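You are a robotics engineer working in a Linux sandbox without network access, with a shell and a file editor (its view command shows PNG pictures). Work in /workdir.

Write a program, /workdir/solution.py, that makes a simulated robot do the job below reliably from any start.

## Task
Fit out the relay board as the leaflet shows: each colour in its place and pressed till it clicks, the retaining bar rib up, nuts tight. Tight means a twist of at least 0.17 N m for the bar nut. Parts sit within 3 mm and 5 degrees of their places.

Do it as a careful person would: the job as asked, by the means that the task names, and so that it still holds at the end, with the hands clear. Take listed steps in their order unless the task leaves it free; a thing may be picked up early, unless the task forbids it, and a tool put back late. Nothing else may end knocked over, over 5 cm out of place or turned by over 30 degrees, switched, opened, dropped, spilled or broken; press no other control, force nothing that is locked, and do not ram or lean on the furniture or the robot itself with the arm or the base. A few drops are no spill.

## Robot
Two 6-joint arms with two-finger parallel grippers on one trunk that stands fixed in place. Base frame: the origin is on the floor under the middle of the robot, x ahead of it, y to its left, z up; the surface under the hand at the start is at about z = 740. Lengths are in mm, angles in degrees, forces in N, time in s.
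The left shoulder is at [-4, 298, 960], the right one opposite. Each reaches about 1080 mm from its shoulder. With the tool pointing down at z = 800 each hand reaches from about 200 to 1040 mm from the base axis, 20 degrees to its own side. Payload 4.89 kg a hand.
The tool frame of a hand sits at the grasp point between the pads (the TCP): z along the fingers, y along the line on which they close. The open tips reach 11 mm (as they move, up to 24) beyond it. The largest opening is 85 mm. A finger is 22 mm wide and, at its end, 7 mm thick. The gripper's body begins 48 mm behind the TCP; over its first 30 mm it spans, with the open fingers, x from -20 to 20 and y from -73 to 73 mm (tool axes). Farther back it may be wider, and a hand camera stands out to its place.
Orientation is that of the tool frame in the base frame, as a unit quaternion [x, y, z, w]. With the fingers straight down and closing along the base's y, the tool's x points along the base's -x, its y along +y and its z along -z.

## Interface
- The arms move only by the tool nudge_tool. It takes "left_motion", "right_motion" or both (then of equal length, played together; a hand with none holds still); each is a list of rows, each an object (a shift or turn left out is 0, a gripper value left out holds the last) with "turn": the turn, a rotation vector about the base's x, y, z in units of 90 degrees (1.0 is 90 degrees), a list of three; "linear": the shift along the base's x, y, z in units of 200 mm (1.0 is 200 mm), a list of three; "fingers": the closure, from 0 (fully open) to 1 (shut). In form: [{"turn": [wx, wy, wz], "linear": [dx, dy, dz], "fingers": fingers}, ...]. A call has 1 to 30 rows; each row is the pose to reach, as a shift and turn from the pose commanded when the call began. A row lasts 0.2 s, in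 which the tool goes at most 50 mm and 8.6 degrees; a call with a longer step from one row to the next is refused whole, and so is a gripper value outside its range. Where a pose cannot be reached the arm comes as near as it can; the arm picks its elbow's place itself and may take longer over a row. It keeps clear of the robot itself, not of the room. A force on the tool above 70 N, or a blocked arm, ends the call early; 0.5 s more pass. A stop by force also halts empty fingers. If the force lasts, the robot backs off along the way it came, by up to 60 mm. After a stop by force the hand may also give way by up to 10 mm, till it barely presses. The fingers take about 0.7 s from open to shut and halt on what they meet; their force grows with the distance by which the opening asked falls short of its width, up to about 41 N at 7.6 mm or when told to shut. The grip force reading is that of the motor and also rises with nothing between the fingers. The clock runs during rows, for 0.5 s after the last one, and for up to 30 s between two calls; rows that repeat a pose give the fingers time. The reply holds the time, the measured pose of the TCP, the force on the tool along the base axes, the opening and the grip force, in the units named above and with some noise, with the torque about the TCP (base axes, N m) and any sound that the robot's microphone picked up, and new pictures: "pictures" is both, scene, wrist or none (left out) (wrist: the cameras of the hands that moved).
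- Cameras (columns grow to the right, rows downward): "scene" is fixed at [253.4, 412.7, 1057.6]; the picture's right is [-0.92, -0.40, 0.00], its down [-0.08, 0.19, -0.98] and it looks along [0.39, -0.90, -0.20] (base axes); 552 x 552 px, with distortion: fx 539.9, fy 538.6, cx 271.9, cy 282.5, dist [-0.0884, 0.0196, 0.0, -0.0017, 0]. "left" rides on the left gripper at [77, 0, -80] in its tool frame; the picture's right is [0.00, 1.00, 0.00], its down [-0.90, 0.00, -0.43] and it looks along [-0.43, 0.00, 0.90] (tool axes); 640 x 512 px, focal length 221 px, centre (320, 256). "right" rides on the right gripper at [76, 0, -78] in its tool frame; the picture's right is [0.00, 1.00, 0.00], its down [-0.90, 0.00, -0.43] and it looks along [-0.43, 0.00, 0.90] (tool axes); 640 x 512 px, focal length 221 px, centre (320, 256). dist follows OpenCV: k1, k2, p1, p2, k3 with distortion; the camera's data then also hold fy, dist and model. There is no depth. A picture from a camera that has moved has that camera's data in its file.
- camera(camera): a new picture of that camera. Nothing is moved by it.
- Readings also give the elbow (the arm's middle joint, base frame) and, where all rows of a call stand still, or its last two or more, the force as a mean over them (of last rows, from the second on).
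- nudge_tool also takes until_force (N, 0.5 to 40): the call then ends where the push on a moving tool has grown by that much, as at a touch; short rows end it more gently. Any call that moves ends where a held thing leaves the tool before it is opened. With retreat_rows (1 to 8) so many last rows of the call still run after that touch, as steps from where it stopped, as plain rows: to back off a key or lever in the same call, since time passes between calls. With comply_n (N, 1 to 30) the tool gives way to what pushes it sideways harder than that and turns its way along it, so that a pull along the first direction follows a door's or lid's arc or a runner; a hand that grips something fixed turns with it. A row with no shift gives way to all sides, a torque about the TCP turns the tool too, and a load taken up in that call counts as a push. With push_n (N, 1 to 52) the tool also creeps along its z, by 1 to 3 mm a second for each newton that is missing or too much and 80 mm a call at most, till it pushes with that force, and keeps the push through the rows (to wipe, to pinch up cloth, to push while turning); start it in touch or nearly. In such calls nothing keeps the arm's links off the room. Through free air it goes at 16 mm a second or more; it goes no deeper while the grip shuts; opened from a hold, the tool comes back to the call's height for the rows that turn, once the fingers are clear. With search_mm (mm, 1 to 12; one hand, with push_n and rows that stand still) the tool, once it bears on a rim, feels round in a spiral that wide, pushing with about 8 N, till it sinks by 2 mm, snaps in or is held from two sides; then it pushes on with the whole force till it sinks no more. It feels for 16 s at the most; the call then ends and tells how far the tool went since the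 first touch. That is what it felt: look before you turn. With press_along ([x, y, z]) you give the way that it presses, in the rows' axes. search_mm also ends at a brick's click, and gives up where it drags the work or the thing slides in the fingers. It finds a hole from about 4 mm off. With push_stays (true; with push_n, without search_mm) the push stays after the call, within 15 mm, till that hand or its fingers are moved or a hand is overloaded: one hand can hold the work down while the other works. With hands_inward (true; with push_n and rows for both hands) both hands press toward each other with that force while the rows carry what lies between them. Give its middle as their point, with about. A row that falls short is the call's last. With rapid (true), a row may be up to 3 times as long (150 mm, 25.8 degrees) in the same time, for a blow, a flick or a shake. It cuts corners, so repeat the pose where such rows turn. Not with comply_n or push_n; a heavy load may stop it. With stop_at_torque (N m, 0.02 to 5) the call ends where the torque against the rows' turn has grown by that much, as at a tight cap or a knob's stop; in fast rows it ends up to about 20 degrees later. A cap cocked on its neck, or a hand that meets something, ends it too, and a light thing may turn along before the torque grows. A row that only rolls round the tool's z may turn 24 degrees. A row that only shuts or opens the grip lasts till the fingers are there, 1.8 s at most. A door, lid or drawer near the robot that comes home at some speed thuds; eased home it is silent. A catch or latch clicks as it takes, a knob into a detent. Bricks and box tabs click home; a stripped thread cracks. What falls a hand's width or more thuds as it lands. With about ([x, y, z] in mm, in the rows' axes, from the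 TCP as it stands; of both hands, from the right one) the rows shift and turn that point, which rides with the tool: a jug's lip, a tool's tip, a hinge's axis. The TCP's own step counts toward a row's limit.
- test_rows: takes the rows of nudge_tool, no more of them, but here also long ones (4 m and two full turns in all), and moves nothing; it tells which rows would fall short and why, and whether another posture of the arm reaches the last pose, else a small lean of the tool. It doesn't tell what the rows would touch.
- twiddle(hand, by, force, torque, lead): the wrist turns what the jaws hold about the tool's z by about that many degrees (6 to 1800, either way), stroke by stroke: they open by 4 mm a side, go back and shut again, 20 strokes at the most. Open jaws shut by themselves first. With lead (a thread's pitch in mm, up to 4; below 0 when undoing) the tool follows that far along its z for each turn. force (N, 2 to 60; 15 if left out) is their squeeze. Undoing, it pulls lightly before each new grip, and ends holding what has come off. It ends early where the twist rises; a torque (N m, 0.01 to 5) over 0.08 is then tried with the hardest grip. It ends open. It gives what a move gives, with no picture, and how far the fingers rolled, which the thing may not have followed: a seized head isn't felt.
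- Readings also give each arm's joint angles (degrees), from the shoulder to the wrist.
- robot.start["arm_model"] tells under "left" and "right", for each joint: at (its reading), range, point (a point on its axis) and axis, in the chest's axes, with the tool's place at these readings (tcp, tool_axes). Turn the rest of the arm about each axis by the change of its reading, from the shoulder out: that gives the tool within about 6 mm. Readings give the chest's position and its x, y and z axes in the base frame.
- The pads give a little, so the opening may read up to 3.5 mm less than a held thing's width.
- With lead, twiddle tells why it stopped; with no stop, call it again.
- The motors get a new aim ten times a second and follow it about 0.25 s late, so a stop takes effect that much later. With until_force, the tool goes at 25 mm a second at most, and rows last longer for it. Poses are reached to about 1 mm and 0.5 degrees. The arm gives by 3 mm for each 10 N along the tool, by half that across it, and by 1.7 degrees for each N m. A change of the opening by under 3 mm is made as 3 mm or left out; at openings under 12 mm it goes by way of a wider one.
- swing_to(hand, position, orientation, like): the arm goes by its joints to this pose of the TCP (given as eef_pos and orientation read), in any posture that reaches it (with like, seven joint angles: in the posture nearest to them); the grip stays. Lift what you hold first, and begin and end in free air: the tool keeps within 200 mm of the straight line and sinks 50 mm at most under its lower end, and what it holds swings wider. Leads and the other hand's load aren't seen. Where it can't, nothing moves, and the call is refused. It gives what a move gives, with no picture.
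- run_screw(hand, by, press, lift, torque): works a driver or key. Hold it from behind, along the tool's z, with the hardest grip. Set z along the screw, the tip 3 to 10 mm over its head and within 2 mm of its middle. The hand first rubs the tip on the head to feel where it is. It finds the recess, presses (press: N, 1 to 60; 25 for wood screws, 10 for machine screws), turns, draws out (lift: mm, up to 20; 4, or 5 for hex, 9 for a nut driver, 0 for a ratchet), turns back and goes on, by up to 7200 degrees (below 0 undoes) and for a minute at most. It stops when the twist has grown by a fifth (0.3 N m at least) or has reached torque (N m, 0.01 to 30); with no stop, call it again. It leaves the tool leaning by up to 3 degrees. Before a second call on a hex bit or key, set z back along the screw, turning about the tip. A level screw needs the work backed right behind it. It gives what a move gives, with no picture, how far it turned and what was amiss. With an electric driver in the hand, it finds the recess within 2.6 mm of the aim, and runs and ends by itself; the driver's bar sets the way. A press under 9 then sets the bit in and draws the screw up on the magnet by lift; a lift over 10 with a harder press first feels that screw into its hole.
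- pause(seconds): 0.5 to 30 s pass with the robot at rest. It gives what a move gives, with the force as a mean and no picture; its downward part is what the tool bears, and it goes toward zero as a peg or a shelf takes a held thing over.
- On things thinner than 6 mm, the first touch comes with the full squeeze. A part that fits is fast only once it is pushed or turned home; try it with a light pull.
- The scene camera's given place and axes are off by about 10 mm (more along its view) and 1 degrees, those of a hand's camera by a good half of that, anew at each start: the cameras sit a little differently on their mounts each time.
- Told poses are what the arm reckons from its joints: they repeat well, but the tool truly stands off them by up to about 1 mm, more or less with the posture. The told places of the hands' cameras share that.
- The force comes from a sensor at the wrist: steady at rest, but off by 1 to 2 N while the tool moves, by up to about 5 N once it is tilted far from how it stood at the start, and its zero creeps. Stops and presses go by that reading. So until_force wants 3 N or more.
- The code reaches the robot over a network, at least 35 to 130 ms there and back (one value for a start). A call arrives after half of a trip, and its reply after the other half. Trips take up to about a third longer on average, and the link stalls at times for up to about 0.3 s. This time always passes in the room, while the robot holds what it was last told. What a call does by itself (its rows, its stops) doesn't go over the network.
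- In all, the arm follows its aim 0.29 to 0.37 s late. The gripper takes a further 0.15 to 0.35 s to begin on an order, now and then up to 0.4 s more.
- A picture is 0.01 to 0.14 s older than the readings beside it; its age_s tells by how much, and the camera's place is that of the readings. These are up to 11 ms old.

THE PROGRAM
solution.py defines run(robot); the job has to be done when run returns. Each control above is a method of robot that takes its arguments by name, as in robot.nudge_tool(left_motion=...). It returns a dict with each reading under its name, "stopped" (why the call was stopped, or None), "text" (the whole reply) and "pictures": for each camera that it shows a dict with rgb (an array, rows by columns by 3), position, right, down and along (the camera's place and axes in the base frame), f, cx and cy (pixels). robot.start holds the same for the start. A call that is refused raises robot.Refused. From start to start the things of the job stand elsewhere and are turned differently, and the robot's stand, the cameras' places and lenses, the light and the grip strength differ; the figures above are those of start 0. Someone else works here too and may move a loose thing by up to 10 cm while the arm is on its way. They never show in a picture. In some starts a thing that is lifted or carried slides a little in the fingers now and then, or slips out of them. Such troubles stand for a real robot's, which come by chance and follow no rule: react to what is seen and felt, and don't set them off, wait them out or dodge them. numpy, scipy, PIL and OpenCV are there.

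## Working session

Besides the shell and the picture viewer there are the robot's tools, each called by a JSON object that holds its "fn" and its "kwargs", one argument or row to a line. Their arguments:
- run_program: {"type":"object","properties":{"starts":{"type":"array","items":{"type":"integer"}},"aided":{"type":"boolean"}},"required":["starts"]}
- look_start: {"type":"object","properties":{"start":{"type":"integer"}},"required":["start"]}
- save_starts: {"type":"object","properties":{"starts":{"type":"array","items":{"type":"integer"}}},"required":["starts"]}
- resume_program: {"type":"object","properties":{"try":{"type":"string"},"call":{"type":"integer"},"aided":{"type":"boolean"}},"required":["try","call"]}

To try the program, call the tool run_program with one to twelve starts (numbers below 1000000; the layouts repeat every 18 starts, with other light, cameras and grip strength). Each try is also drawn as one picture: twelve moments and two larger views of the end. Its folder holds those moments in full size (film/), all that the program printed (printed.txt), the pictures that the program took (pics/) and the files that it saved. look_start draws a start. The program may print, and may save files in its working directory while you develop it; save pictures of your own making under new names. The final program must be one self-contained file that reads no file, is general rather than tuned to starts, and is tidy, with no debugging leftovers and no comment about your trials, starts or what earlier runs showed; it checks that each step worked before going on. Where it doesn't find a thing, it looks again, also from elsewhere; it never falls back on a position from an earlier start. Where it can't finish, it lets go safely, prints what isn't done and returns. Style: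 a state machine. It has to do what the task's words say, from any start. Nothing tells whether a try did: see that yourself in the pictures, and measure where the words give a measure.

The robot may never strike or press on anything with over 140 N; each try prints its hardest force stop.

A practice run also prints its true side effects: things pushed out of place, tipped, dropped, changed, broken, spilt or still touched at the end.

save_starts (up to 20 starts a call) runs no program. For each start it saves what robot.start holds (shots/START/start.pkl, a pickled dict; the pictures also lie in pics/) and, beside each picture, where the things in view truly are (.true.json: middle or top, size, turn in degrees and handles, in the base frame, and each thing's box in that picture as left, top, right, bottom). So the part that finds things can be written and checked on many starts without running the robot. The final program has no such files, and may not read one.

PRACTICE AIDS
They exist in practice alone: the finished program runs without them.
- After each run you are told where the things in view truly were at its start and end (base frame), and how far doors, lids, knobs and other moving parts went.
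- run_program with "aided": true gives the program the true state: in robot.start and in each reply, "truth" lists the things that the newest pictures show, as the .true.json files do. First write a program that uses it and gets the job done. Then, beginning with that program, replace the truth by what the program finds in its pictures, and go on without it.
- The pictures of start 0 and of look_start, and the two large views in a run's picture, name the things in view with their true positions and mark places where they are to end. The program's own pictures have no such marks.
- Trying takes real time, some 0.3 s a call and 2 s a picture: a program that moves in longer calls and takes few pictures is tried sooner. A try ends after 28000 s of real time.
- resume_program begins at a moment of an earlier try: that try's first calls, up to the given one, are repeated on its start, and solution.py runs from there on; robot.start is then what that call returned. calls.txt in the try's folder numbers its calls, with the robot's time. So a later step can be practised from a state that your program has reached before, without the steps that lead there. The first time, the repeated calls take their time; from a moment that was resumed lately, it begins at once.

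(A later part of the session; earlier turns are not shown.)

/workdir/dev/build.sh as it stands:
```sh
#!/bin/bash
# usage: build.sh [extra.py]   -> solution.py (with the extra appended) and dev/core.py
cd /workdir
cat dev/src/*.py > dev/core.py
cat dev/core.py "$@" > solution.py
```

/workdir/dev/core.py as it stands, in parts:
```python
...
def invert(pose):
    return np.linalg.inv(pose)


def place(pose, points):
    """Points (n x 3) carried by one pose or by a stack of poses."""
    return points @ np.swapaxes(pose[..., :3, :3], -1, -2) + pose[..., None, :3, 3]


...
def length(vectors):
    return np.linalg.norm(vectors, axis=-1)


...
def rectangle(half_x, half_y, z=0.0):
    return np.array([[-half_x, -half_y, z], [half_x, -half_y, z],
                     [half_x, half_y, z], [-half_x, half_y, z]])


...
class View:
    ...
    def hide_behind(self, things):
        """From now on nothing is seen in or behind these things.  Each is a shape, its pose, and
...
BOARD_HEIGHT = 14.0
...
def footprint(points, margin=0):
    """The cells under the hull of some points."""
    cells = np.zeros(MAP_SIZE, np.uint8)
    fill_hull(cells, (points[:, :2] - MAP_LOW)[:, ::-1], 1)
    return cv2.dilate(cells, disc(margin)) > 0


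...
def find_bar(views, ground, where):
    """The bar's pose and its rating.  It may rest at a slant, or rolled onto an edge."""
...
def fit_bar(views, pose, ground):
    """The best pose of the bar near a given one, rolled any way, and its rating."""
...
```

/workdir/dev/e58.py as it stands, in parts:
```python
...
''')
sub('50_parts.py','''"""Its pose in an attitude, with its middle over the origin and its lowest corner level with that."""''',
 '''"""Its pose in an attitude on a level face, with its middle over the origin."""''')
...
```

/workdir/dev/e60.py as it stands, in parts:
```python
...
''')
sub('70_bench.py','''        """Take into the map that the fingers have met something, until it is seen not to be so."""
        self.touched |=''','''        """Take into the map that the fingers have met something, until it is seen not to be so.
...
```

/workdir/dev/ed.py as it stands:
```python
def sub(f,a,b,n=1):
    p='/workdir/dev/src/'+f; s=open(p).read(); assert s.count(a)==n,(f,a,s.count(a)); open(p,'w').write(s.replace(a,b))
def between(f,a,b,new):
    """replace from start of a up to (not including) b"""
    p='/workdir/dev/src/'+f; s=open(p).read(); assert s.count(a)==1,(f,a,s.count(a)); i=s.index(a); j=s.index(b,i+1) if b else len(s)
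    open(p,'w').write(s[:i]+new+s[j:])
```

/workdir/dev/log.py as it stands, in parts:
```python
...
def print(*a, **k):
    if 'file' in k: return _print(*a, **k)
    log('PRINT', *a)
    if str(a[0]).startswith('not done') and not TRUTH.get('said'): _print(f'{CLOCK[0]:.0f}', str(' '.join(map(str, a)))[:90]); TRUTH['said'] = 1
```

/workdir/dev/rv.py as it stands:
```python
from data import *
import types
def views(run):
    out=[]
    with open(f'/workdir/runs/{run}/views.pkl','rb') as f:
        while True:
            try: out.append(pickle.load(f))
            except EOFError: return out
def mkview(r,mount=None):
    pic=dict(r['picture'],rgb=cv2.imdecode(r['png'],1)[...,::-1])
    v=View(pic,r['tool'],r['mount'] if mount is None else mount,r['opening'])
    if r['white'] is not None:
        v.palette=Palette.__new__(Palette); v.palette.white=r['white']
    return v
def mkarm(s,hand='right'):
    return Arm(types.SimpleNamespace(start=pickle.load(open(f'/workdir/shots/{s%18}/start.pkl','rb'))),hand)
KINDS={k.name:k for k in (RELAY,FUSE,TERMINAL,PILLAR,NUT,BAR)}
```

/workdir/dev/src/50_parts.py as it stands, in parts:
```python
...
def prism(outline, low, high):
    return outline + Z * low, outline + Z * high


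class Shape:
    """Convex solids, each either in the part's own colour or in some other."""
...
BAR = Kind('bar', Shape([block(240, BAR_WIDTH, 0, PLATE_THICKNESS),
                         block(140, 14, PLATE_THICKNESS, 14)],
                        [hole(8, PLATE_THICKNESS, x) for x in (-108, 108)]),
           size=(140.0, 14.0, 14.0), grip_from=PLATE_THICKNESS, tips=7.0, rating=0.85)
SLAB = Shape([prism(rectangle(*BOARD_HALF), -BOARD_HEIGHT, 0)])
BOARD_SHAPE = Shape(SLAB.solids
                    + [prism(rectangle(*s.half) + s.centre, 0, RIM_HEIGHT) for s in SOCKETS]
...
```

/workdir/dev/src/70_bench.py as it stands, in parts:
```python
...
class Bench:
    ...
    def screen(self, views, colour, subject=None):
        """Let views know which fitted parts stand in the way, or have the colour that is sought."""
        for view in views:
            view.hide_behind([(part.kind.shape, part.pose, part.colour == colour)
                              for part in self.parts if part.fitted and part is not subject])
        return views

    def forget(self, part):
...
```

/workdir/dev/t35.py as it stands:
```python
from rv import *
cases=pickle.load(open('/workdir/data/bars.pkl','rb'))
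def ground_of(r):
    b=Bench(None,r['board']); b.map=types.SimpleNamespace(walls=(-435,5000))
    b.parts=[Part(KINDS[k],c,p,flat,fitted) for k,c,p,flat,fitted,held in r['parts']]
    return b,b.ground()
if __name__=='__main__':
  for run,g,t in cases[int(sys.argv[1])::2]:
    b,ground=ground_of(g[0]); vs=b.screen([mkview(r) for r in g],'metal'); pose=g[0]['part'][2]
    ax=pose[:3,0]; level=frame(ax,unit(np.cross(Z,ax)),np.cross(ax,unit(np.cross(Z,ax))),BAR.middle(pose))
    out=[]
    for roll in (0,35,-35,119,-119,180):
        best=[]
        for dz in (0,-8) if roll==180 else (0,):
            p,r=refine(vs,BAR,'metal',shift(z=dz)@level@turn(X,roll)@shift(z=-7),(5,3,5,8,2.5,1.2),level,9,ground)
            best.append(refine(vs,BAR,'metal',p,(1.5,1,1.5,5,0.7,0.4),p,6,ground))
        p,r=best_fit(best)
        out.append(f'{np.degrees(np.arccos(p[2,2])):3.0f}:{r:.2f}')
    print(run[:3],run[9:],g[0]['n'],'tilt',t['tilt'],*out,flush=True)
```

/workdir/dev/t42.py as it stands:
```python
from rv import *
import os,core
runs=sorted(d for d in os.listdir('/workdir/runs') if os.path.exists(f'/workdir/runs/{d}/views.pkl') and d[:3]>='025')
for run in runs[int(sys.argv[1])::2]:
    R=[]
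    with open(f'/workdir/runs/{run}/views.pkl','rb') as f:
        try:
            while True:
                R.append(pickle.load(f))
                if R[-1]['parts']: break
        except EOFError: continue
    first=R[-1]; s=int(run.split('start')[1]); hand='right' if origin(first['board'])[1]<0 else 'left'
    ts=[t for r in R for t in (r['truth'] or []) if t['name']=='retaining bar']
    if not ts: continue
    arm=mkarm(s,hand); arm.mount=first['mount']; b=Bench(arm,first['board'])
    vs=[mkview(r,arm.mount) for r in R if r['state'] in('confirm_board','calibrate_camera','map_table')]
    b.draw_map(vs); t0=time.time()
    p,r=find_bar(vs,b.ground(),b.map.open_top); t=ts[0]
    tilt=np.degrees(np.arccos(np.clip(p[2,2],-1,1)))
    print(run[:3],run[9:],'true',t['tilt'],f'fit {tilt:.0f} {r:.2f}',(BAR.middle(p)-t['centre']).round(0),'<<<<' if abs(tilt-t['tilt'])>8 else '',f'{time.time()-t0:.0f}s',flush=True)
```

View /tmp/m.png

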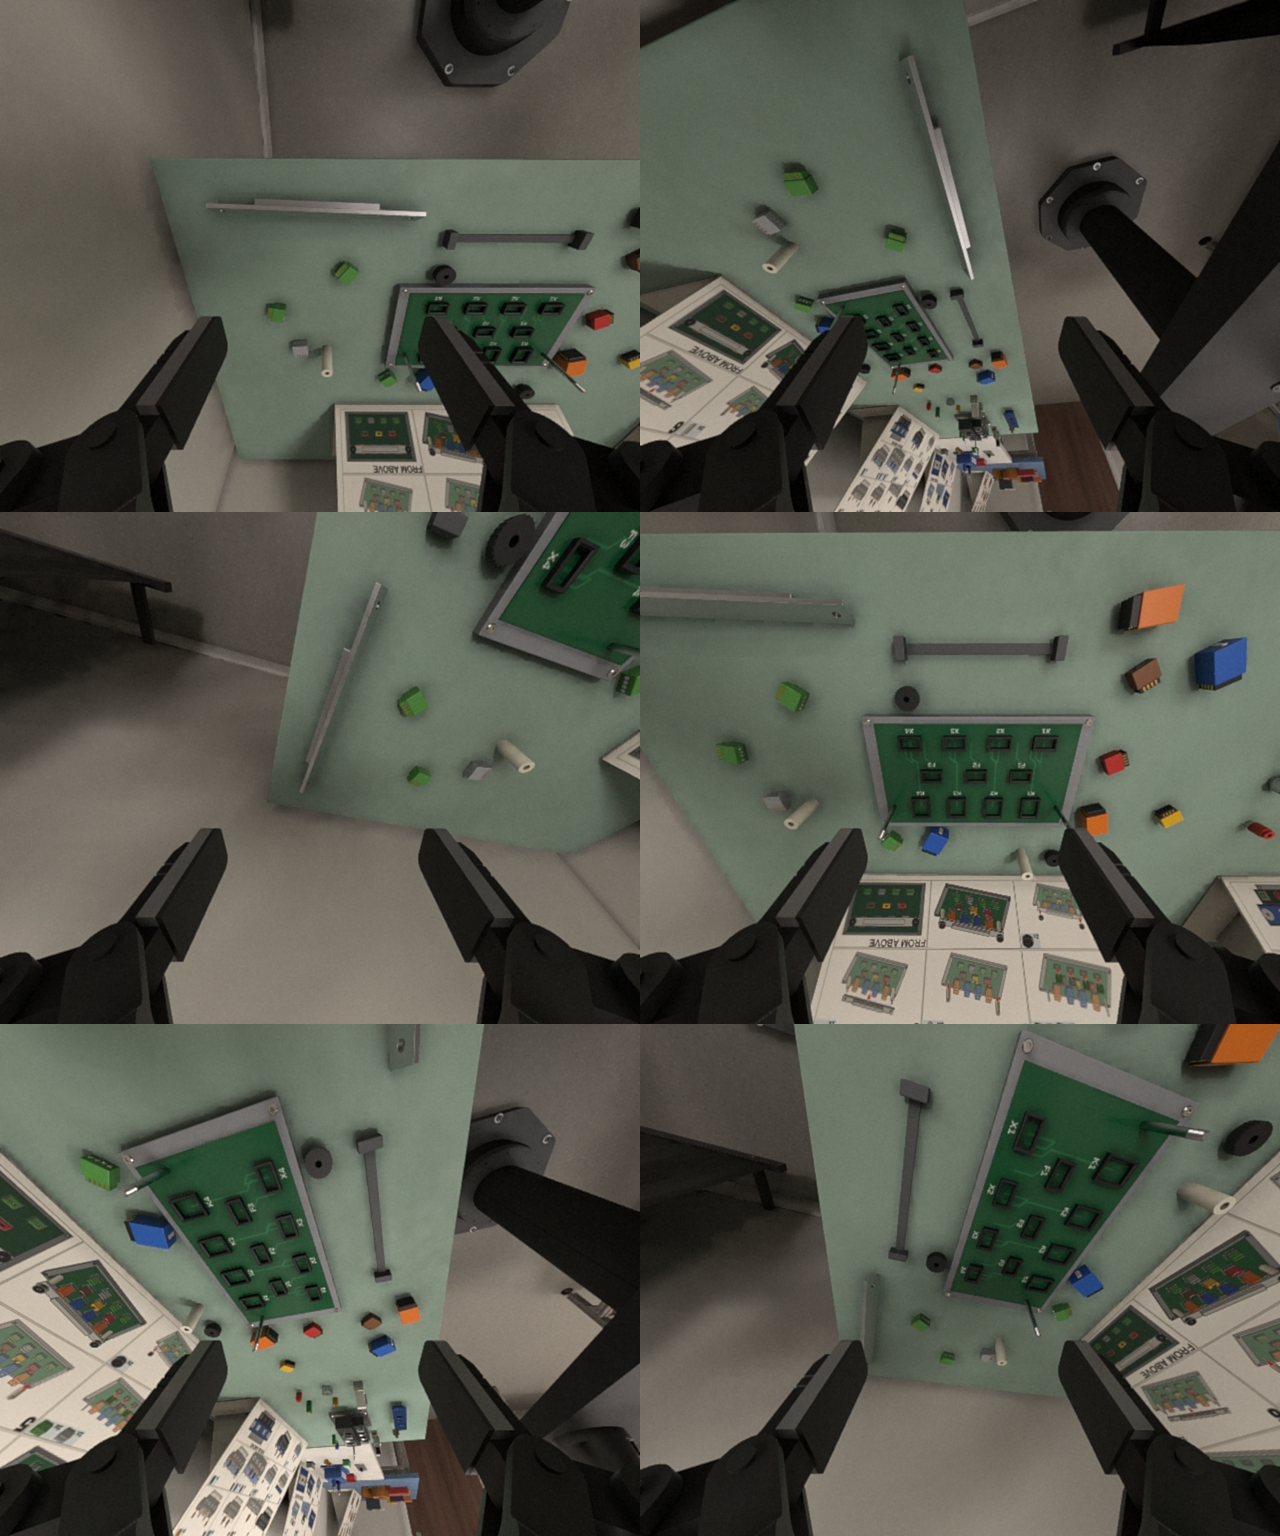

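```bash
cd /workdir && cat dev/src/30_view.py; sed -n 60,146p dev/src/40_board.py
```

```text
# ------------------------------------------------------------------------------------- views

def sample(image, pixels, fill=0.0):
    """An image's values at fractional pixels of any shape."""
    flat = pixels.reshape(-1, 2).astype(np.float32)
    padded = np.pad(flat, ((0, 1024 - len(flat) % 1024), (0, 0))).reshape(-1, 1024, 2)
    values = cv2.remap(image, padded, None, cv2.INTER_LINEAR, borderValue=(fill,) * 4)
    return values.reshape(-1, *image.shape[2:])[:len(flat)].reshape(
        pixels.shape[:-1] + image.shape[2:])


def fill_hull(image, pixels, value):
    """Paint the convex hull of fractional pixels."""
    hull = cv2.convexHull(np.round(np.clip(pixels, -5000, 5000) * 16).astype(np.int32))
    cv2.fillConvexPoly(image, hull, value, cv2.LINE_8, 4)


def disc(radius):
    size = 2 * int(round(radius)) + 1
    return cv2.getStructuringElement(cv2.MORPH_ELLIPSE, (size, size))


class View:
    """A picture from a hand camera, with the pose of the tool that carried it."""

    def __init__(self, picture, tool, mount, opening, palette=None):
        self.pixels = np.asarray(picture['rgb'], np.uint8)
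        self.focal = picture['f']
        self.centre = np.array([picture['cx'], picture['cy']]) - 0.5
        self.tool, self.opening, self.palette = tool, opening, palette
        self.ranges = None
        self.set_mount(mount)

    def set_mount(self, mount):
        """Place the camera on the tool, and work out which pixels the hand leaves free."""
        self.camera = self.tool @ mount
        self.eye = origin(self.camera)
        hand = np.zeros(self.pixels.shape[:2], np.uint8)
        for solid in finger_solids(self.opening) + body_solids(self.opening):
            fill_hull(hand, self.project(place(self.tool, np.vstack(solid))), 1)
        self.free = 1 - cv2.dilate(hand, disc(4)).astype(np.float32)

    def project(self, points, camera=None):
        camera = self.camera if camera is None else camera
        local = (points - origin(camera)) @ camera[:3, :3]
        return self.focal * local[..., :2] / np.maximum(local[..., 2:], 1.0) + self.centre

    def hide_behind(self, things):
        """From now on nothing is seen in or behind these things.  Each is a shape, its pose, and
        whether what lies before it is to be left out as well."""
        ranges, rays = np.full(self.free.shape, 1e4, np.float32), self.rays
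        for shape, pose, wholly in things:
            patch = np.zeros(self.free.shape, np.uint8)
            fill_hull(patch, self.project(place(pose, shape.corners)), 1)
            local = place(invert(pose), np.vstack([self.eye, self.eye + rays[patch > 0]]))
            depth = shape.cast(local[0], local[1:])[0]
            depth[np.isfinite(depth) & wholly] = 1
            ranges[patch > 0] = np.minimum(ranges[patch > 0], np.where(depth > 0, depth, 1e4))
        self.ranges = cv2.erode(ranges, disc(1)) - 2

    def sees(self, points):
        pixels = self.project(points)
        seen = sample(self.free, pixels) > 0.99
        if self.ranges is not None:
            seen &= length(points - self.eye) < sample(self.ranges, np.round(pixels))
        return seen

    @property
    def rays(self):
        """The direction in which each pixel looks."""
        rows, columns = np.indices(self.free.shape, np.float32)
        local = np.stack([columns - self.centre[0], rows - self.centre[1], 0 * rows + self.focal], -1)
        return unit(local) @ self.camera[:3, :3].T

    @property
    def rgb(self):
        return self.pixels.astype(np.float32)

    @property
    def smooth(self):
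        return cv2.GaussianBlur(self.rgb, (0, 0), 0.7)

    @functools.lru_cache(6)
    def tones(self):
        """The picture on a scale on which edges count alike in light and in shade."""
        tones = np.sqrt(self.smooth / self.palette.white + 0.02)
        return 2.5 * tones - 1.5 * tones.mean(-1, keepdims=True)

    @functools.lru_cache(24)
    def likeness(self, colour):
        return self.palette.likeness(self.smooth, colour).astype(np.float32)

    @functools.lru_cache(6)
    def part_maps(self, colour):
        """How much each pixel looks like a colour, and how little like the table."""
        return cv2.merge([self.likeness(colour), 1 - self.likeness('table')])
    return shift(*points[index]) @ turn(Z, best_angle[index]), best[index]


def match_socket(view, board, socket, reach):
    """The pixel of an empty socket's middle, and how well the picture matches there."""
    pose, fine = board @ shift(*socket.centre), 6
    inner = np.subtract(socket.half, RIM_WIDTH)
    rings = [place(pose, rectangle(*half, z)) for half in (socket.half, inner)
             for z in (-RIM_REFLECTION, RIM_HEIGHT)]
    pixels = view.project(np.array(rings))
    low = np.floor(pixels.min((0, 1))).astype(int) - 3
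    size = np.ceil(pixels.max((0, 1))).astype(int) + 4 - low
    window = (slice(low[1] - reach, low[1] + size[1] + reach),
              slice(low[0] - reach, low[0] + size[0] + reach))
    if (low < reach).any() or (low + size + reach > view.free.shape[::-1]).any() \
            or view.free[window].min() < 1:
        return None, 0.0
    outer_foot, outer_top, inner_foot, inner_top = (pixels - low + 0.5) * fine - 0.5
    pattern = np.ones(size[::-1] * fine, np.float32)
    for first, second, shade in ((outer_foot, outer_top, 0.0), (inner_foot, inner_top, 0.0),
                                 (outer_top, inner_top, 0.4)):
        for k in range(4):
            fill_hull(pattern, np.array([first[k - 1], first[k], second[k], second[k - 1]]), shade)
    pattern = cv2.GaussianBlur(cv2.resize(pattern, size, interpolation=cv2.INTER_AREA), (0, 0), 1.2)
    match = cv2.matchTemplate(np.float32(view.pixels[window][..., 1]), pattern, cv2.TM_CCOEFF_NORMED)
    row, column = np.unravel_index(match.argmax(), match.shape)
    if not (0 < row < 2 * reach and 0 < column < 2 * reach):
        return None, 0.0
    peak = [at + 0.5 * (before - after) / (before - 2 * top + after) for at, (before, top, after)
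            in ((column, match[row, column - 1:column + 2]), (row, match[row - 1:row + 2, column]))]
    return view.project(origin(pose) + Z * RIM_HEIGHT / 2) + peak - reach, match.max()


def socket_sightings(view, board, reach):
    """The empty sockets that a view shows well: their middles on the board, and their pixels."""
    matches = [(socket, *match_socket(view, board, socket, reach)) for socket in SOCKETS]
    good = [(socket.centre + Z * RIM_HEIGHT / 2, pixel) for socket, pixel, quality in matches
            if quality > 0.6]
    return np.reshape([g[0] for g in good], (-1, 3)), np.reshape([g[1] for g in good], (-1, 2))


def board_in_view(view, board, reach=7):
    """The board's pose as one view has it, and on how many sockets that rests."""
    for reach in (reach, 3):
        points, pixels = socket_sightings(view, board, reach)
        if len(points) < 4:
            return board, 0

        def moved(change, start=board):
            return start @ shift(*change[:3]) @ turn(Z, change[3])

        fit = least_squares(lambda c: (view.project(place(moved(c), points)) - pixels).ravel(),
                            np.zeros(4), loss='cauchy', f_scale=0.7)
        board = moved(fit.x)
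    return board, int((length(fit.fun.reshape(-1, 2)) < 1.5).sum())


def board_near(view, board):
    """The same where the board's place is known only roughly, and its turn not at all."""
    guess, _ = guess_board([view], origin(board), 190, origin(board)[2], 2.0)
    return best_fit(board_in_view(view, guess @ turn(Z, angle)) for angle in (0, 180))


def calibrate(views, boards, mount, level=None):
    """The camera's mount and the board's pose that agree best with all views of the sockets,
    and with the board's level if that has been felt."""
    board, start = boards[0], mount
    for _ in range(3):
        sightings = [socket_sightings(view, own, 3) for view, own in zip(views, boards)]

        def moved(change, mount=mount, board=board):
            return (mount @ shift(*change[:3]) @ spin(change[3:6]),
                    board @ shift(*change[6:9]) @ turn(Z, change[9]))

        def errors(change):
            seat, pose = moved(change)
            misses = [(view.project(place(pose, points), view.tool @ seat) - pixels).ravel()
                      for view, (points, pixels) in zip(views, sightings)]
            felt = np.full(30, 0.0 if level is None else origin(pose)[2] - level)
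            return np.concatenate(misses + [(origin(seat) - origin(start)) / 40, felt])

        fit = least_squares(errors, np.zeros(10), loss='soft_l1', f_scale=0.4)
        mount, board = moved(fit.x)
        for view in views:
            view.set_mount(mount)
        boards = [board] * len(views)
    return mount, board
```

```bash
cd /workdir/dev && cat > e61.py <<'E'
from ed import *
sub('50_parts.py','''BOARD_SHAPE = Shape(''','''FRAME = Shape([prism(rectangle(*half) + side * middle, -BOARD_HEIGHT, 0) for side in (1, -1)
               for half, middle in (((3.5, 130), 73.5 * X), ((77, 6), 124 * Y))])
BOARD_SHAPE = Shape(''')
sub('70_bench.py','''        """Let views know which fitted parts stand in the way, or have the colour that is sought."""
        for view in views:
            view.hide_behind([(part.kind.shape, part.pose, part.colour == colour)
                              for part in self.parts if part.fitted and part is not subject])
        return views
''','''        """Let views know which fixed things stand in the way, or have the colour that is sought."""
        things = [(part.kind.shape, part.pose, part.colour == colour)
                  for part in self.parts if part.fitted and part is not subject]
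        for view in views:
            view.hide_behind(things + [(FRAME, self.board, True)] * (colour == 'metal'))
        return views
''')
E
python3 e61.py; cd .. && dev/build.sh && cat > dev/t54.py <<'E'
from t35 import *
import itertools,os,core
k=0
runs=[d for d in sorted(os.listdir('/workdir/runs')) if d[:3] in('036','037','040')]
for run in runs:
    R=views(run)
    for st,g in itertools.groupby(R,key=lambda r:r['state']):
        g=list(g)
        if st not in('search','study') or not g[0]['step'] or g[0]['step'][0]!='bar': continue
        if st=='study' and g[0]['part'][0]!='bar': continue
        ts=[t for r in g for t in (r['truth'] or []) if t['name']=='retaining bar']
        if not ts: continue
        t=ts[0]; b,ground=ground_of(g[0]); at=place(invert(b.table),np.array([t['centre']]))[0]
        near=abs(at[0])<125 and abs(at[1])<230
        if not(near or st=='search'): continue
        k+=1
        if k%2!=int(sys.argv[1]): continue
        out=[]
        where=footprint(rectangle(200,400))
        for masked in (0,1):
            vs=[mkview(r) for r in g[:3]]
            if masked: b.screen(vs,'metal')
            else:
                for v in vs: v.hide_behind([(p.kind.shape,p.pose,False) for p in b.parts if p.fitted])
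            p,r=find_bar(vs,ground,where) if st=='search' else fit_bar(vs,g[0]['part'][2],ground)
            out.append('none' if p is None else f"{np.degrees(np.arccos(np.clip(p[2,2],-1,1))):3.0f} {r:.2f} e{length(BAR.middle(p)-t['centre']):.1f}")
        print(run[:3],run[9:],st[:3],g[0]['n'],t['tilt'],at.round().tolist(),' | '.join(out),flush=True)
E
nproc; (timeout 560 dev/py dev/t54.py 0 > /tmp/a0 2>&1 &) ; timeout 560 dev/py dev/t54.py 1 > /tmp/a1 2>&1; cat /tmp/a0 /tmp/a1 | sort
```

```text
2
036 264 sea 107 4 [-156.0, 2.0, 17.0]   4 1.10 e1.3 |   4 1.10 e1.3
036 264 sea 129 119 [101.0, -235.0, 11.0] 180 0.79 e331.7 | 119 1.04 e1.3
036 264 sea 21 0 [-150.0, -1.0, 12.0]   0 1.10 e0.9 |   0 1.10 e0.9
036 264 sea 28 0 [-118.0, 1.0, 8.0]   0 1.10 e1.1 |   0 1.10 e1.1
036 264 sea 35 180 [-107.0, -0.0, 8.0] 180 1.30 e1.0 | 180 1.30 e1.0
036 264 sea 52 180 [80.0, -233.0, 8.0] 180 1.31 e1.4 | 180 1.31 e1.4
036 264 sea 62 180 [82.0, -227.0, 8.0] 180 1.31 e0.8 | 180 1.31 e0.8
036 264 sea 77 180 [-102.0, -4.0, 8.0] 180 1.34 e1.3 | 180 1.34 e1.3
036 264 sea 96 117 [-176.0, 11.0, 13.0] 119 1.04 e1.0 | 119 1.04 e1.0
036 264 stu 31 0 [-118.0, 1.0, 8.0]   0 1.21 e1.4 |   0 1.21 e1.4
036 264 stu 38 180 [-107.0, -0.0, 8.0] 180 1.40 e1.1 | 180 1.40 e1.1
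036 264 stu 59 180 [82.0, -227.0, 8.0] 180 1.33 e0.9 | 180 1.33 e0.9
036 264 stu 65 180 [82.0, -227.0, 8.0] 180 1.30 e1.0 | 180 1.30 e1.0
036 264 stu 80 180 [-102.0, -4.0, 8.0] 180 1.39 e1.3 | 180 1.39 e1.3
036 265 sea 21 0 [7.0, -215.0, 7.0]   0 1.21 e0.5 |   0 1.21 e0.5
036 265 sea 28 0 [156.0, 4.0, 7.0]   0 1.20 e0.4 |   0 1.20 e0.4
036 265 sea 39 0 [8.0, 154.0, 7.0]   0 1.26 e0.8 |   0 1.27 e0.8
036 265 sea 69 0 [4.0, -210.0, 7.0]   0 1.19 e0.4 |   0 1.19 e0.4
036 265 sea 76 0 [144.0, 1.0, 7.0]   0 1.20 e0.9 |   0 1.20 e0.9
036 265 sea 83 119 [169.0, 4.0, 10.0] 180 0.71 e5.3 | 180 0.71 e5.3
036 265 sea 89 119 [169.0, 4.0, 10.0]   0 0.70 e106.3 | 119 0.71 e0.7
036 265 stu 24 0 [7.0, -215.0, 7.0]   0 1.23 e0.6 |   0 1.23 e0.6
036 265 stu 42 0 [8.0, 154.0, 7.0]   0 1.25 e0.8 |   0 1.27 e0.7
036 265 stu 57 180 [101.0, -219.0, 7.0] 180 1.34 e0.7 | 180 1.34 e0.7
036 265 stu 61 119 [99.0, -225.0, 10.0] 119 1.12 e0.5 | 119 1.12 e0.5
036 265 stu 72 0 [4.0, -210.0, 7.0]   0 1.23 e0.3 |   0 1.23 e0.3
```

```bash
cd /workdir && sed -i "s/in('036','037','040')/in('037','040')/" dev/t54.py && sed -i "s/if not(near or st=='search'): continue/if not(near or st=='search') or t['tilt']<8 or t['tilt']>172: continue/" dev/t54.py && (timeout 1500 dev/py dev/t54.py 0 > /tmp/a0 2>&1 &) ; cd /workdir; timeout 1500 dev/py dev/t54.py 1 > /tmp/a1 2>&1; sleep 15; cat /tmp/a0 /tmp/a1 | sort
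```

```text
037 297 stu 73 39 [-32.0, -142.0, 14.0]  37 0.91 e0.7 |  38 1.08 e0.6
040 308 sea 24 38 [-123.0, -23.0, 13.0]  34 1.08 e1.5 |  34 1.08 e1.5
040 308 sea 35 36 [-90.0, 16.0, 13.0]  36 1.05 e1.8 |  35 1.23 e1.6
040 308 stu 27 38 [-123.0, -23.0, 13.0]  36 1.11 e1.2 |  36 1.11 e1.2
040 308 stu 38 36 [-90.0, 16.0, 13.0]  36 1.09 e1.6 |  35 1.24 e1.5
040 309 sea 21 37 [-70.0, -141.0, 13.0]  40 0.88 e1.5 |  41 1.05 e1.5
040 309 stu 24 37 [-70.0, -141.0, 13.0]  37 0.90 e1.0 |  37 1.07 e1.0
040 311 sea 62 35 [-90.0, -70.0, 13.0]  33 1.01 e0.7 |  34 1.16 e0.6
040 311 stu 54 119 [-63.0, -202.0, 10.0] 119 0.92 e1.4 | 119 0.92 e1.4
040 311 stu 65 35 [-90.0, -70.0, 13.0]  34 1.03 e0.6 |  34 1.16 e0.6
040 312 sea 44 119 [-183.0, -242.0, 10.0] 119 0.86 e245.9 | 119 1.10 e0.6
040 312 sea 50 119 [-183.0, -242.0, 10.0] 119 0.66 e315.3 | 119 0.64 e245.0
040 312 sea 57 119 [-183.0, -242.0, 10.0] 101 0.64 e266.2 | 119 0.63 e246.6
040 315 sea 25 41 [-14.0, 142.0, 13.0]  45 0.94 e1.2 |  45 1.16 e1.1
040 315 sea 86 46 [-166.0, 10.0, 14.0]  43 1.04 e1.2 |  43 1.04 e1.2
040 315 stu 17 39 [-31.0, -142.0, 13.0]  38 0.95 e1.6 |  38 1.14 e1.4
040 315 stu 28 41 [-14.0, 142.0, 13.0]  43 0.99 e0.6 |  44 1.16 e0.8
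040 315 stu 51 119 [-56.0, -175.0, 10.0] 119 1.14 e0.9 | 119 1.14 e0.9
040 320 sea 21 38 [-88.0, 0.0, 13.0]  37 0.98 e0.3 |  36 1.12 e0.3
040 320 sea 43 119 [-105.0, -52.0, 10.0] 119 0.73 e3.3 | 119 1.03 e0.3
040 320 stu 24 38 [-88.0, 0.0, 13.0]  38 1.00 e0.3 |  37 1.13 e0.3
040 320 stu 39 119 [-105.0, -52.0, 10.0] 113 1.04 e0.6 | 113 1.04 e0.6
040 320 stu 46 119 [-105.0, -52.0, 10.0] 119 1.01 e0.3 | 119 1.01 e0.3
040 320 stu 53 119 [-105.0, -52.0, 10.0] 119 1.02 e0.2 | 119 1.02 e0.2
040 320 stu 60 119 [-105.0, -52.0, 10.0] 119 1.03 e0.3 | 119 1.03 e0.4
040 320 stu 67 119 [-105.0, -52.0, 10.0] 119 1.04 e0.4 | 119 1.04 e0.4
040 320 stu 74 119 [-105.0, -52.0, 10.0] 119 1.03 e0.3 | 119 1.03 e0.3
```

```bash
cd /workdir && sed -i 's/    p,r=find_bar(vs,b.ground(),b.map.open_top)/    b.screen(vs,"metal"); p,r=find_bar(vs,b.ground(),b.map.open_top)/' dev/t42.py && (timeout 570 dev/py dev/plan_test.py 0 1 2 3 4 5 6 7 8 > /tmp/a0 2>&1 &) ; cd /workdir; timeout 570 dev/py dev/plan_test.py 9 10 11 12 13 14 15 16 17 > /tmp/a1 2>&1; sleep 5; cat /tmp/a0 /tmp/a1 | cut -c1-220
```

```text
0 |r S(30,60,w28) F |r S(30,60,w28) F |r S(40,50,w28) F |r S(30,60,w28) F |f S(25,65,w25) F |f S(25,65,w25) F |f S(25,65,w25) F |t S(25,65,w23) F |t L(0,0,w23) S(25,65,w23) F |t L(0,0,w24) S(25,65,w23) F |t S(35,55,w23) 
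1 bar aside: S(6,0,w14) |r S(20,70,w28) F |r L(0,0,w41) S(40,50,w28) F |r S(25,65,w28) F |r S(30,60,w28) F |f L(0,0,w25) S(25,65,w25) F |f S(25,65,w25) F |f S(25,65,w25) F |t S(25,65,w23) F |t L(0,0,w23) S(25,65,w23) F |
2 |r L(0,0,w28) S(30,60,w28) F |r L(0,0,w28) S(35,55,w28) F |r S(40,50,w28) F |r S(40,50,w28) F |f S(45,45,w25) F |f S(25,65,w25) F |f L(15,15,w25) S(25,65,w25) F |t L(0,0,w24) S(25,65,w23) F |t S(25,65,w23) F |t L(10,10
3 |r S(30,60,w28) F |r S(25,65,w28) F |r L(0,0,w28) S(40,50,w28) F |r S(25,65,w28) F |f S(25,65,w25) F |f L(0,0,w27) S(25,65,w25) F |f Sn(25,65,w25) F |t L(0,0,w23) S(25,65,w23) F |t S(25,65,w23) F |t L(0,0,w24) S(25,65,
4 |r S(40,50,w28) F |r S(40,50,w28) F |r S(30,60,w28) F |r S(30,60,w28) F |f S(25,65,w25) F |f S(25,65,w25) F |f S(25,65,w25) F |t S(25,65,w23) F |t L(0,0,w23) S(25,65,w23) F |t L(0,0,w23) S(25,65,w23) F |t S(25,65,w23) 
5 |r S(30,60,w28) F |r S(40,50,w28) F |r L(50,50,w41) [63] S(35,55,w28) F |r S(30,60,w28) F |f S(25,65,w25) F |f S(25,65,w25) F |f L(5,5,w25) S(25,65,w25) F |t L(5,5,w24) S(25,65,w23) F |t L(5,5,w24) S(25,65,w23) F |t L(
9 |r L(0,0,w41) S(30,60,w28) F |r S(25,65,w28) F |r S(30,60,w28) F |r S(35,55,w28) F |f S(25,65,w25) F |f S(40,50,w25) F |f S(25,65,w25) F |t S(25,65,w23) F |t S(25,65,w23) F |t S(25,65,w23) F |t L(20,20,w24) S(25,65,w23
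10 |r S(30,60,w28) F |r S(40,50,w28) F |r S(30,60,w28) F |r S(30,60,w28) F |f Sn(25,65,w25) F |f S(25,65,w25) F |f S(25,65,w25) F |t L(0,0,w23) S(25,65,w23) F |t S(25,65,w23) F |t L(0,0,w24) S(25,65,w23) F |t S(25,65,w23
11 bar aside: S(13,0,w14) |r S(30,60,w28) F |r S(25,65,w28) F |r S(30,60,w28) F |r S(35,55,w28) F |f L(0,0,w25) S(25,65,w25) F |f S(25,65,w25) F |f S(25,65,w25) F |t S(30,60,w23) F |t S(25,65,w23) F |t S(25,65,w23) F |t 
12 |r L(0,0,w41) S(30,60,w28) F |r S(40,50,w28) F |r S(40,50,w28) F |r L(0,0,w28) S(30,60,w28) F |f S(25,65,w25) [69] F |f S(25,65,w25) F |f L(0,0,w25) S(25,65,w25) F |t S(25,65,w23) F |t S(25,65,w23) F |t S(25,65,w23) F
13 |r L(20,20,w28) S(40,50,w28) F |r S(40,50,w28) F |r S(30,60,w28) F |r S(40,50,w28) F |f S(25,65,w25) F |f S(25,65,w25) F |f S(25,65,w25) F |t S(25,65,w23) F |t L(0,0,w23) S(25,65,w23) F |t Sn(25,65,w23) F |t L(0,0,w23
14 |r S(30,60,w28) F |r S(40,50,w28) F |r L(5,5,w28) S(40,50,w28) F |r S(40,50,w28) F |f L(0,0,w27) S(25,65,w25) F |f L(0,0,w27) S(25,65,w25) F |f S(25,65,w25) F |t S(45,45,w23) F |t S(25,65,w23) F |t S(25,65,w23) F |t L
```

```bash
cd /workdir && sleep 1; cat dev/plan_test.py; cat /tmp/a0 /tmp/a1 | awk '{print $1, substr($0,length($0)-150)}'; (timeout 500 dev/py dev/plan_test.py 6 7 8 > /tmp/a2 2>&1 &) ; timeout 500 dev/py dev/plan_test.py 15 16 17 > /tmp/a3 2>&1; sleep 30;  cat /tmp/a2 /tmp/a3 | awk '{print $1, substr($0,length($0)-200)}'
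```

```text
from data import *
import sys,types
for s in map(int,sys.argv[1:]):
    e=pickle.load(open(f'/workdir/data/det{s}.pkl','rb'))
    robot=types.SimpleNamespace(start=pickle.load(open(f'/workdir/shots/{s}/start.pkl','rb')))
    arm=Arm(robot,e['hand']); arm.mount=load(s)['mount']; b=Bench(arm,e['board']); b.map=e['map0']
    arm.pose=b.board@shift(z=200)@DOWN
    for n,ps in e['res'].items(): b.parts+=[Part(*kind_of(n),p) for p in ps]
    out=[];t0=time.time()
    def go(pose,ops,load=None,without=None):
        w=route(arm,b.space(),arm.pose,pose,ops,load)
        if w is None: out.append('NOWAY'); pickle.dump((arm.pose,pose,ops,load,b.space().heights),open(f'/tmp/noway{s}_{len(out)}.pkl','wb'))
        arm.pose=pose; return 0 if w is None else len(w)
    def do(part,plan):
        tool=part.pose@plan.grip
        n=go(hover(tool),[plan.opening]); b.pick_up(part)
        n+=go(shift(z=max(48,step.entry+20) if plan.final else 48)@plan.target@plan.grip,[plan.width],place(invert(plan.grip),part.kind.shape.surface))
        b.held=None; part.pose=plan.target; part.fitted=plan.final
        tag={ROOMY:'',NARROW:'n',TIGHT:'T'}[plan.room]
        if plan.final: out.append('F'+tag)
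        else: out.append(f"{'S' if abs(plan.target[2,2])>.9 else 'L'}{tag}({lean(tool):.0f},{lean(plan.target@plan.grip):.0f},w{plan.width:.0f})")
        if n>60: out.append(f'[{n}]')
    bar=[p for p in b.parts if p.kind is BAR][0]; d=loadp(s); bar.pose=fit_bar(views_of(d["views"],bar.middle,4,110),bar.pose,b.ground())[0]
    if (b.outline(bar,0)&footprint(rectangle(*CIRCUIT_HALF))).any():
        plan=Planner(arm,b.space([bar]),BAR).plan(bar.pose,None,(ROOMY,NARROW,TIGHT))
        out.append('bar aside:')
        if plan: do(bar,plan)
        else: out.append('NONE')
    for step in leaflet():
        out.append('|'+step.kind.name[0])
        for k in range(4):
            cands=[p for p in b.parts if p.kind is step.kind and p.colour==step.colour and not p.fitted]
            cands.sort(key=lambda p:length(p.middle-origin(arm.pose)))
            for rooms in ((ROOMY,NARROW),(TIGHT,)):
                for part in cands:
                    plan=Planner(arm,b.space([part]),part.kind).plan(part.pose,b.board@step.place,rooms)
                    if plan: break
                if plan: break
            if not plan:
                out.append(f'NONE@{place(invert(b.table),part.middle[None])[0].round()}'); part.fitted=True; b.map.heights[b.outline(part,8)]=0; part.pose=b.board@step.place; break
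            do(part,plan)
            if plan.final: break
    print(s,' '.join(out),round(time.time()-t0),flush=True)
0 5,65,w25) F |f S(25,65,w25) F |t S(25,65,w23) F |t L(0,0,w23) S(25,65,w23) F |t L(0,0,w24) S(25,65,w23) F |t S(35,55,w23) F |p F |p F |b F |n F |n F 94
1 65,w23) F |t L(0,0,w23) S(25,65,w23) F |t S(25,65,w23) F |t L(0,0,w23) S(25,65,w23) F |p F |p S(10,10,w16) F |b F |n S(5,5,w24) F |n S(20,20,w24) F 158
2 ) F |t S(25,65,w23) F |t L(10,10,w23) S(25,65,w23) F |t L(40,40,w24) S(25,65,w23) F |p S(20,20,w16) F |p S(25,25,w16) F |b F |n F |n S(20,20,w24) F 130
3 |f Sn(25,65,w25) F |t L(0,0,w23) S(25,65,w23) F |t S(25,65,w23) F |t L(0,0,w24) S(25,65,w23) F |t L(5,5,w24) S(25,65,w23) F |p F |p F |b F |n F |n F 84
4 f S(25,65,w25) F |t S(25,65,w23) F |t L(0,0,w23) S(25,65,w23) F |t L(0,0,w23) S(25,65,w23) F |t S(25,65,w23) F |p F |p F |b F |n F |n S(10,10,w24) F 42
5 w24) S(25,65,w23) F |t L(5,5,w24) S(25,65,w23) F |t L(10,10,w24) S(25,65,w23) F |t L(25,25,w24) S(25,65,w23) F |p F |p F |b F |n F |n S(10,10,w24) F 57
9 ,65,w25) F |t S(25,65,w23) F |t S(25,65,w23) F |t S(25,65,w23) F |t L(20,20,w24) S(25,65,w23) F |p F |p S(10,10,w16) F |b ST(45,25,w14) F |n F |n F 117
10 5,65,w25) F |f S(25,65,w25) F |t L(0,0,w23) S(25,65,w23) F |t S(25,65,w23) F |t L(0,0,w24) S(25,65,w23) F |t S(25,65,w23) F |p F |p F |b F |n F |n F 86
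11 5) F |f S(25,65,w25) F |f S(25,65,w25) F |t S(30,60,w23) F |t S(25,65,w23) F |t S(25,65,w23) F |t L(5,5,w23) S(25,65,w23) F |p F |p F |b F |n F |n F 84
12 ,65,w25) F |f L(0,0,w25) S(25,65,w25) F |t S(25,65,w23) F |t S(25,65,w23) F |t S(25,65,w23) F |t S(25,65,w23) F |p F |p S(5,5,w16) F |b F |n F |n F 113
13 ,65,w25) F |f S(25,65,w25) F |t S(25,65,w23) F |t L(0,0,w23) S(25,65,w23) F |t Sn(25,65,w23) F |t L(0,0,w23) S(25,65,w23) F |p F |p F |b F |n F |n F 61
14 ,w27) S(25,65,w25) F |f S(25,65,w25) F |t S(45,45,w23) F |t S(25,65,w23) F |t S(25,65,w23) F |t L(15,15,w24) S(25,65,w23) F |p F |p F |b F |n F |n F 49
6 5) F |f S(25,65,w25) F |f S(25,65,w25) F |t L(0,0,w24) S(25,65,w23) F |t S(25,65,w23) F |t S(25,65,w23) F |t S(25,65,w23) F |p F |p F |b L(11,19,w24) L(19,19,w24) L(19,19,w24) L(19,19,w24) |n F |n F 73
7 (25,65,w25) F |f L(5,5,w25) S(25,65,w25) F |t L(0,0,w24) S(25,65,w23) F |t L(0,0,w23) S(25,65,w23) F |t S(25,65,w23) F |t L(15,15,w24) S(25,65,w23) F |p F |p F |b F |n S(5,5,w24) F |n S(25,25,w24) F 65
8 0,50,w28) F |f Sn(45,45,w25) F |f S(25,65,w25) F |f S(25,65,w25) F |t L(5,5,w24) S(25,65,w23) F |t S(30,60,w23) F |t L(5,5,w24) S(25,65,w23) F |t S(25,65,w23) F |p F |p F |b F |n F |n S(15,15,w24) F 62
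15 ,50,w28) F |f S(25,65,w25) F |f S(45,45,w25) F |f S(45,45,w25) F |t L(0,0,w23) S(25,65,w23) F |t S(25,65,w23) F |t S(50,40,w23) F |t S(25,65,w23) F |p F |p S(10,10,w16) F |b F |n F |n S(20,20,w24) F 87
16 ) F |f L(0,0,w27) S(25,65,w25) F |f S(25,65,w25) F |f S(25,65,w25) F |t L(5,5,w23) S(25,65,w23) F |t L(0,0,w24) S(25,65,w23) F |t L(5,5,w23) S(25,65,w23) F |t S(25,65,w23) F |p F |p F |b F |n F |n F 64
17 ,50,w28) F |f Sn(25,65,w25) F |f S(45,45,w25) F |f S(30,60,w25) F |t Ln(5,5,w24) S(25,65,w23) F |t S(25,65,w23) F |t L(25,25,w24) S(25,65,w23) F |t S(25,65,w23) F |p F |p F |b S(1,0,w14) F |n F |n F 65
```

```bash
cd /workdir && dev/build.sh dev/log.py && rm -rf bak/src_13 && cp -r dev/src bak/src_13 && df -h /workdir | tail -1 && ls dev/*.sh && cat dev/bl.sh
```

```text
/dev/vda        252G   12G   70G  14% /
dev/bl.sh
dev/build.sh
dev/lg.sh
for d in "$@"; do echo == $d; awk '/map_table/{f=1} f' runs/$d/log.txt | awk '
/fit_bar/{v=$5; r=$6; sub(/.*err/,"err"); e=($0~/^err/)?$0:""; next}
/fit roll/{t=($2=="TILT")?$5:"?"; printf "%s %s true %s fit %s r%s %s\n",$1,v,t,$NF,r,e; next}
/choose metal|make_room [a-z]* [a-z]* at|put_aside/{sub(/^ *[0-9.]* /,"      "); sub(/\[[0-9.]*s #/,"#"); print; next}
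/PRINT/{sub(/^ *[0-9.]* PRINT/,"      !"); print}' | tr -s ' ' | grep -v -e "true 0 fit -*0.0 " -e "up 1.0 w14 gap8 lean 0>0 FINAL" | uniq -c | sed 's/^ *1 //' ; done
```

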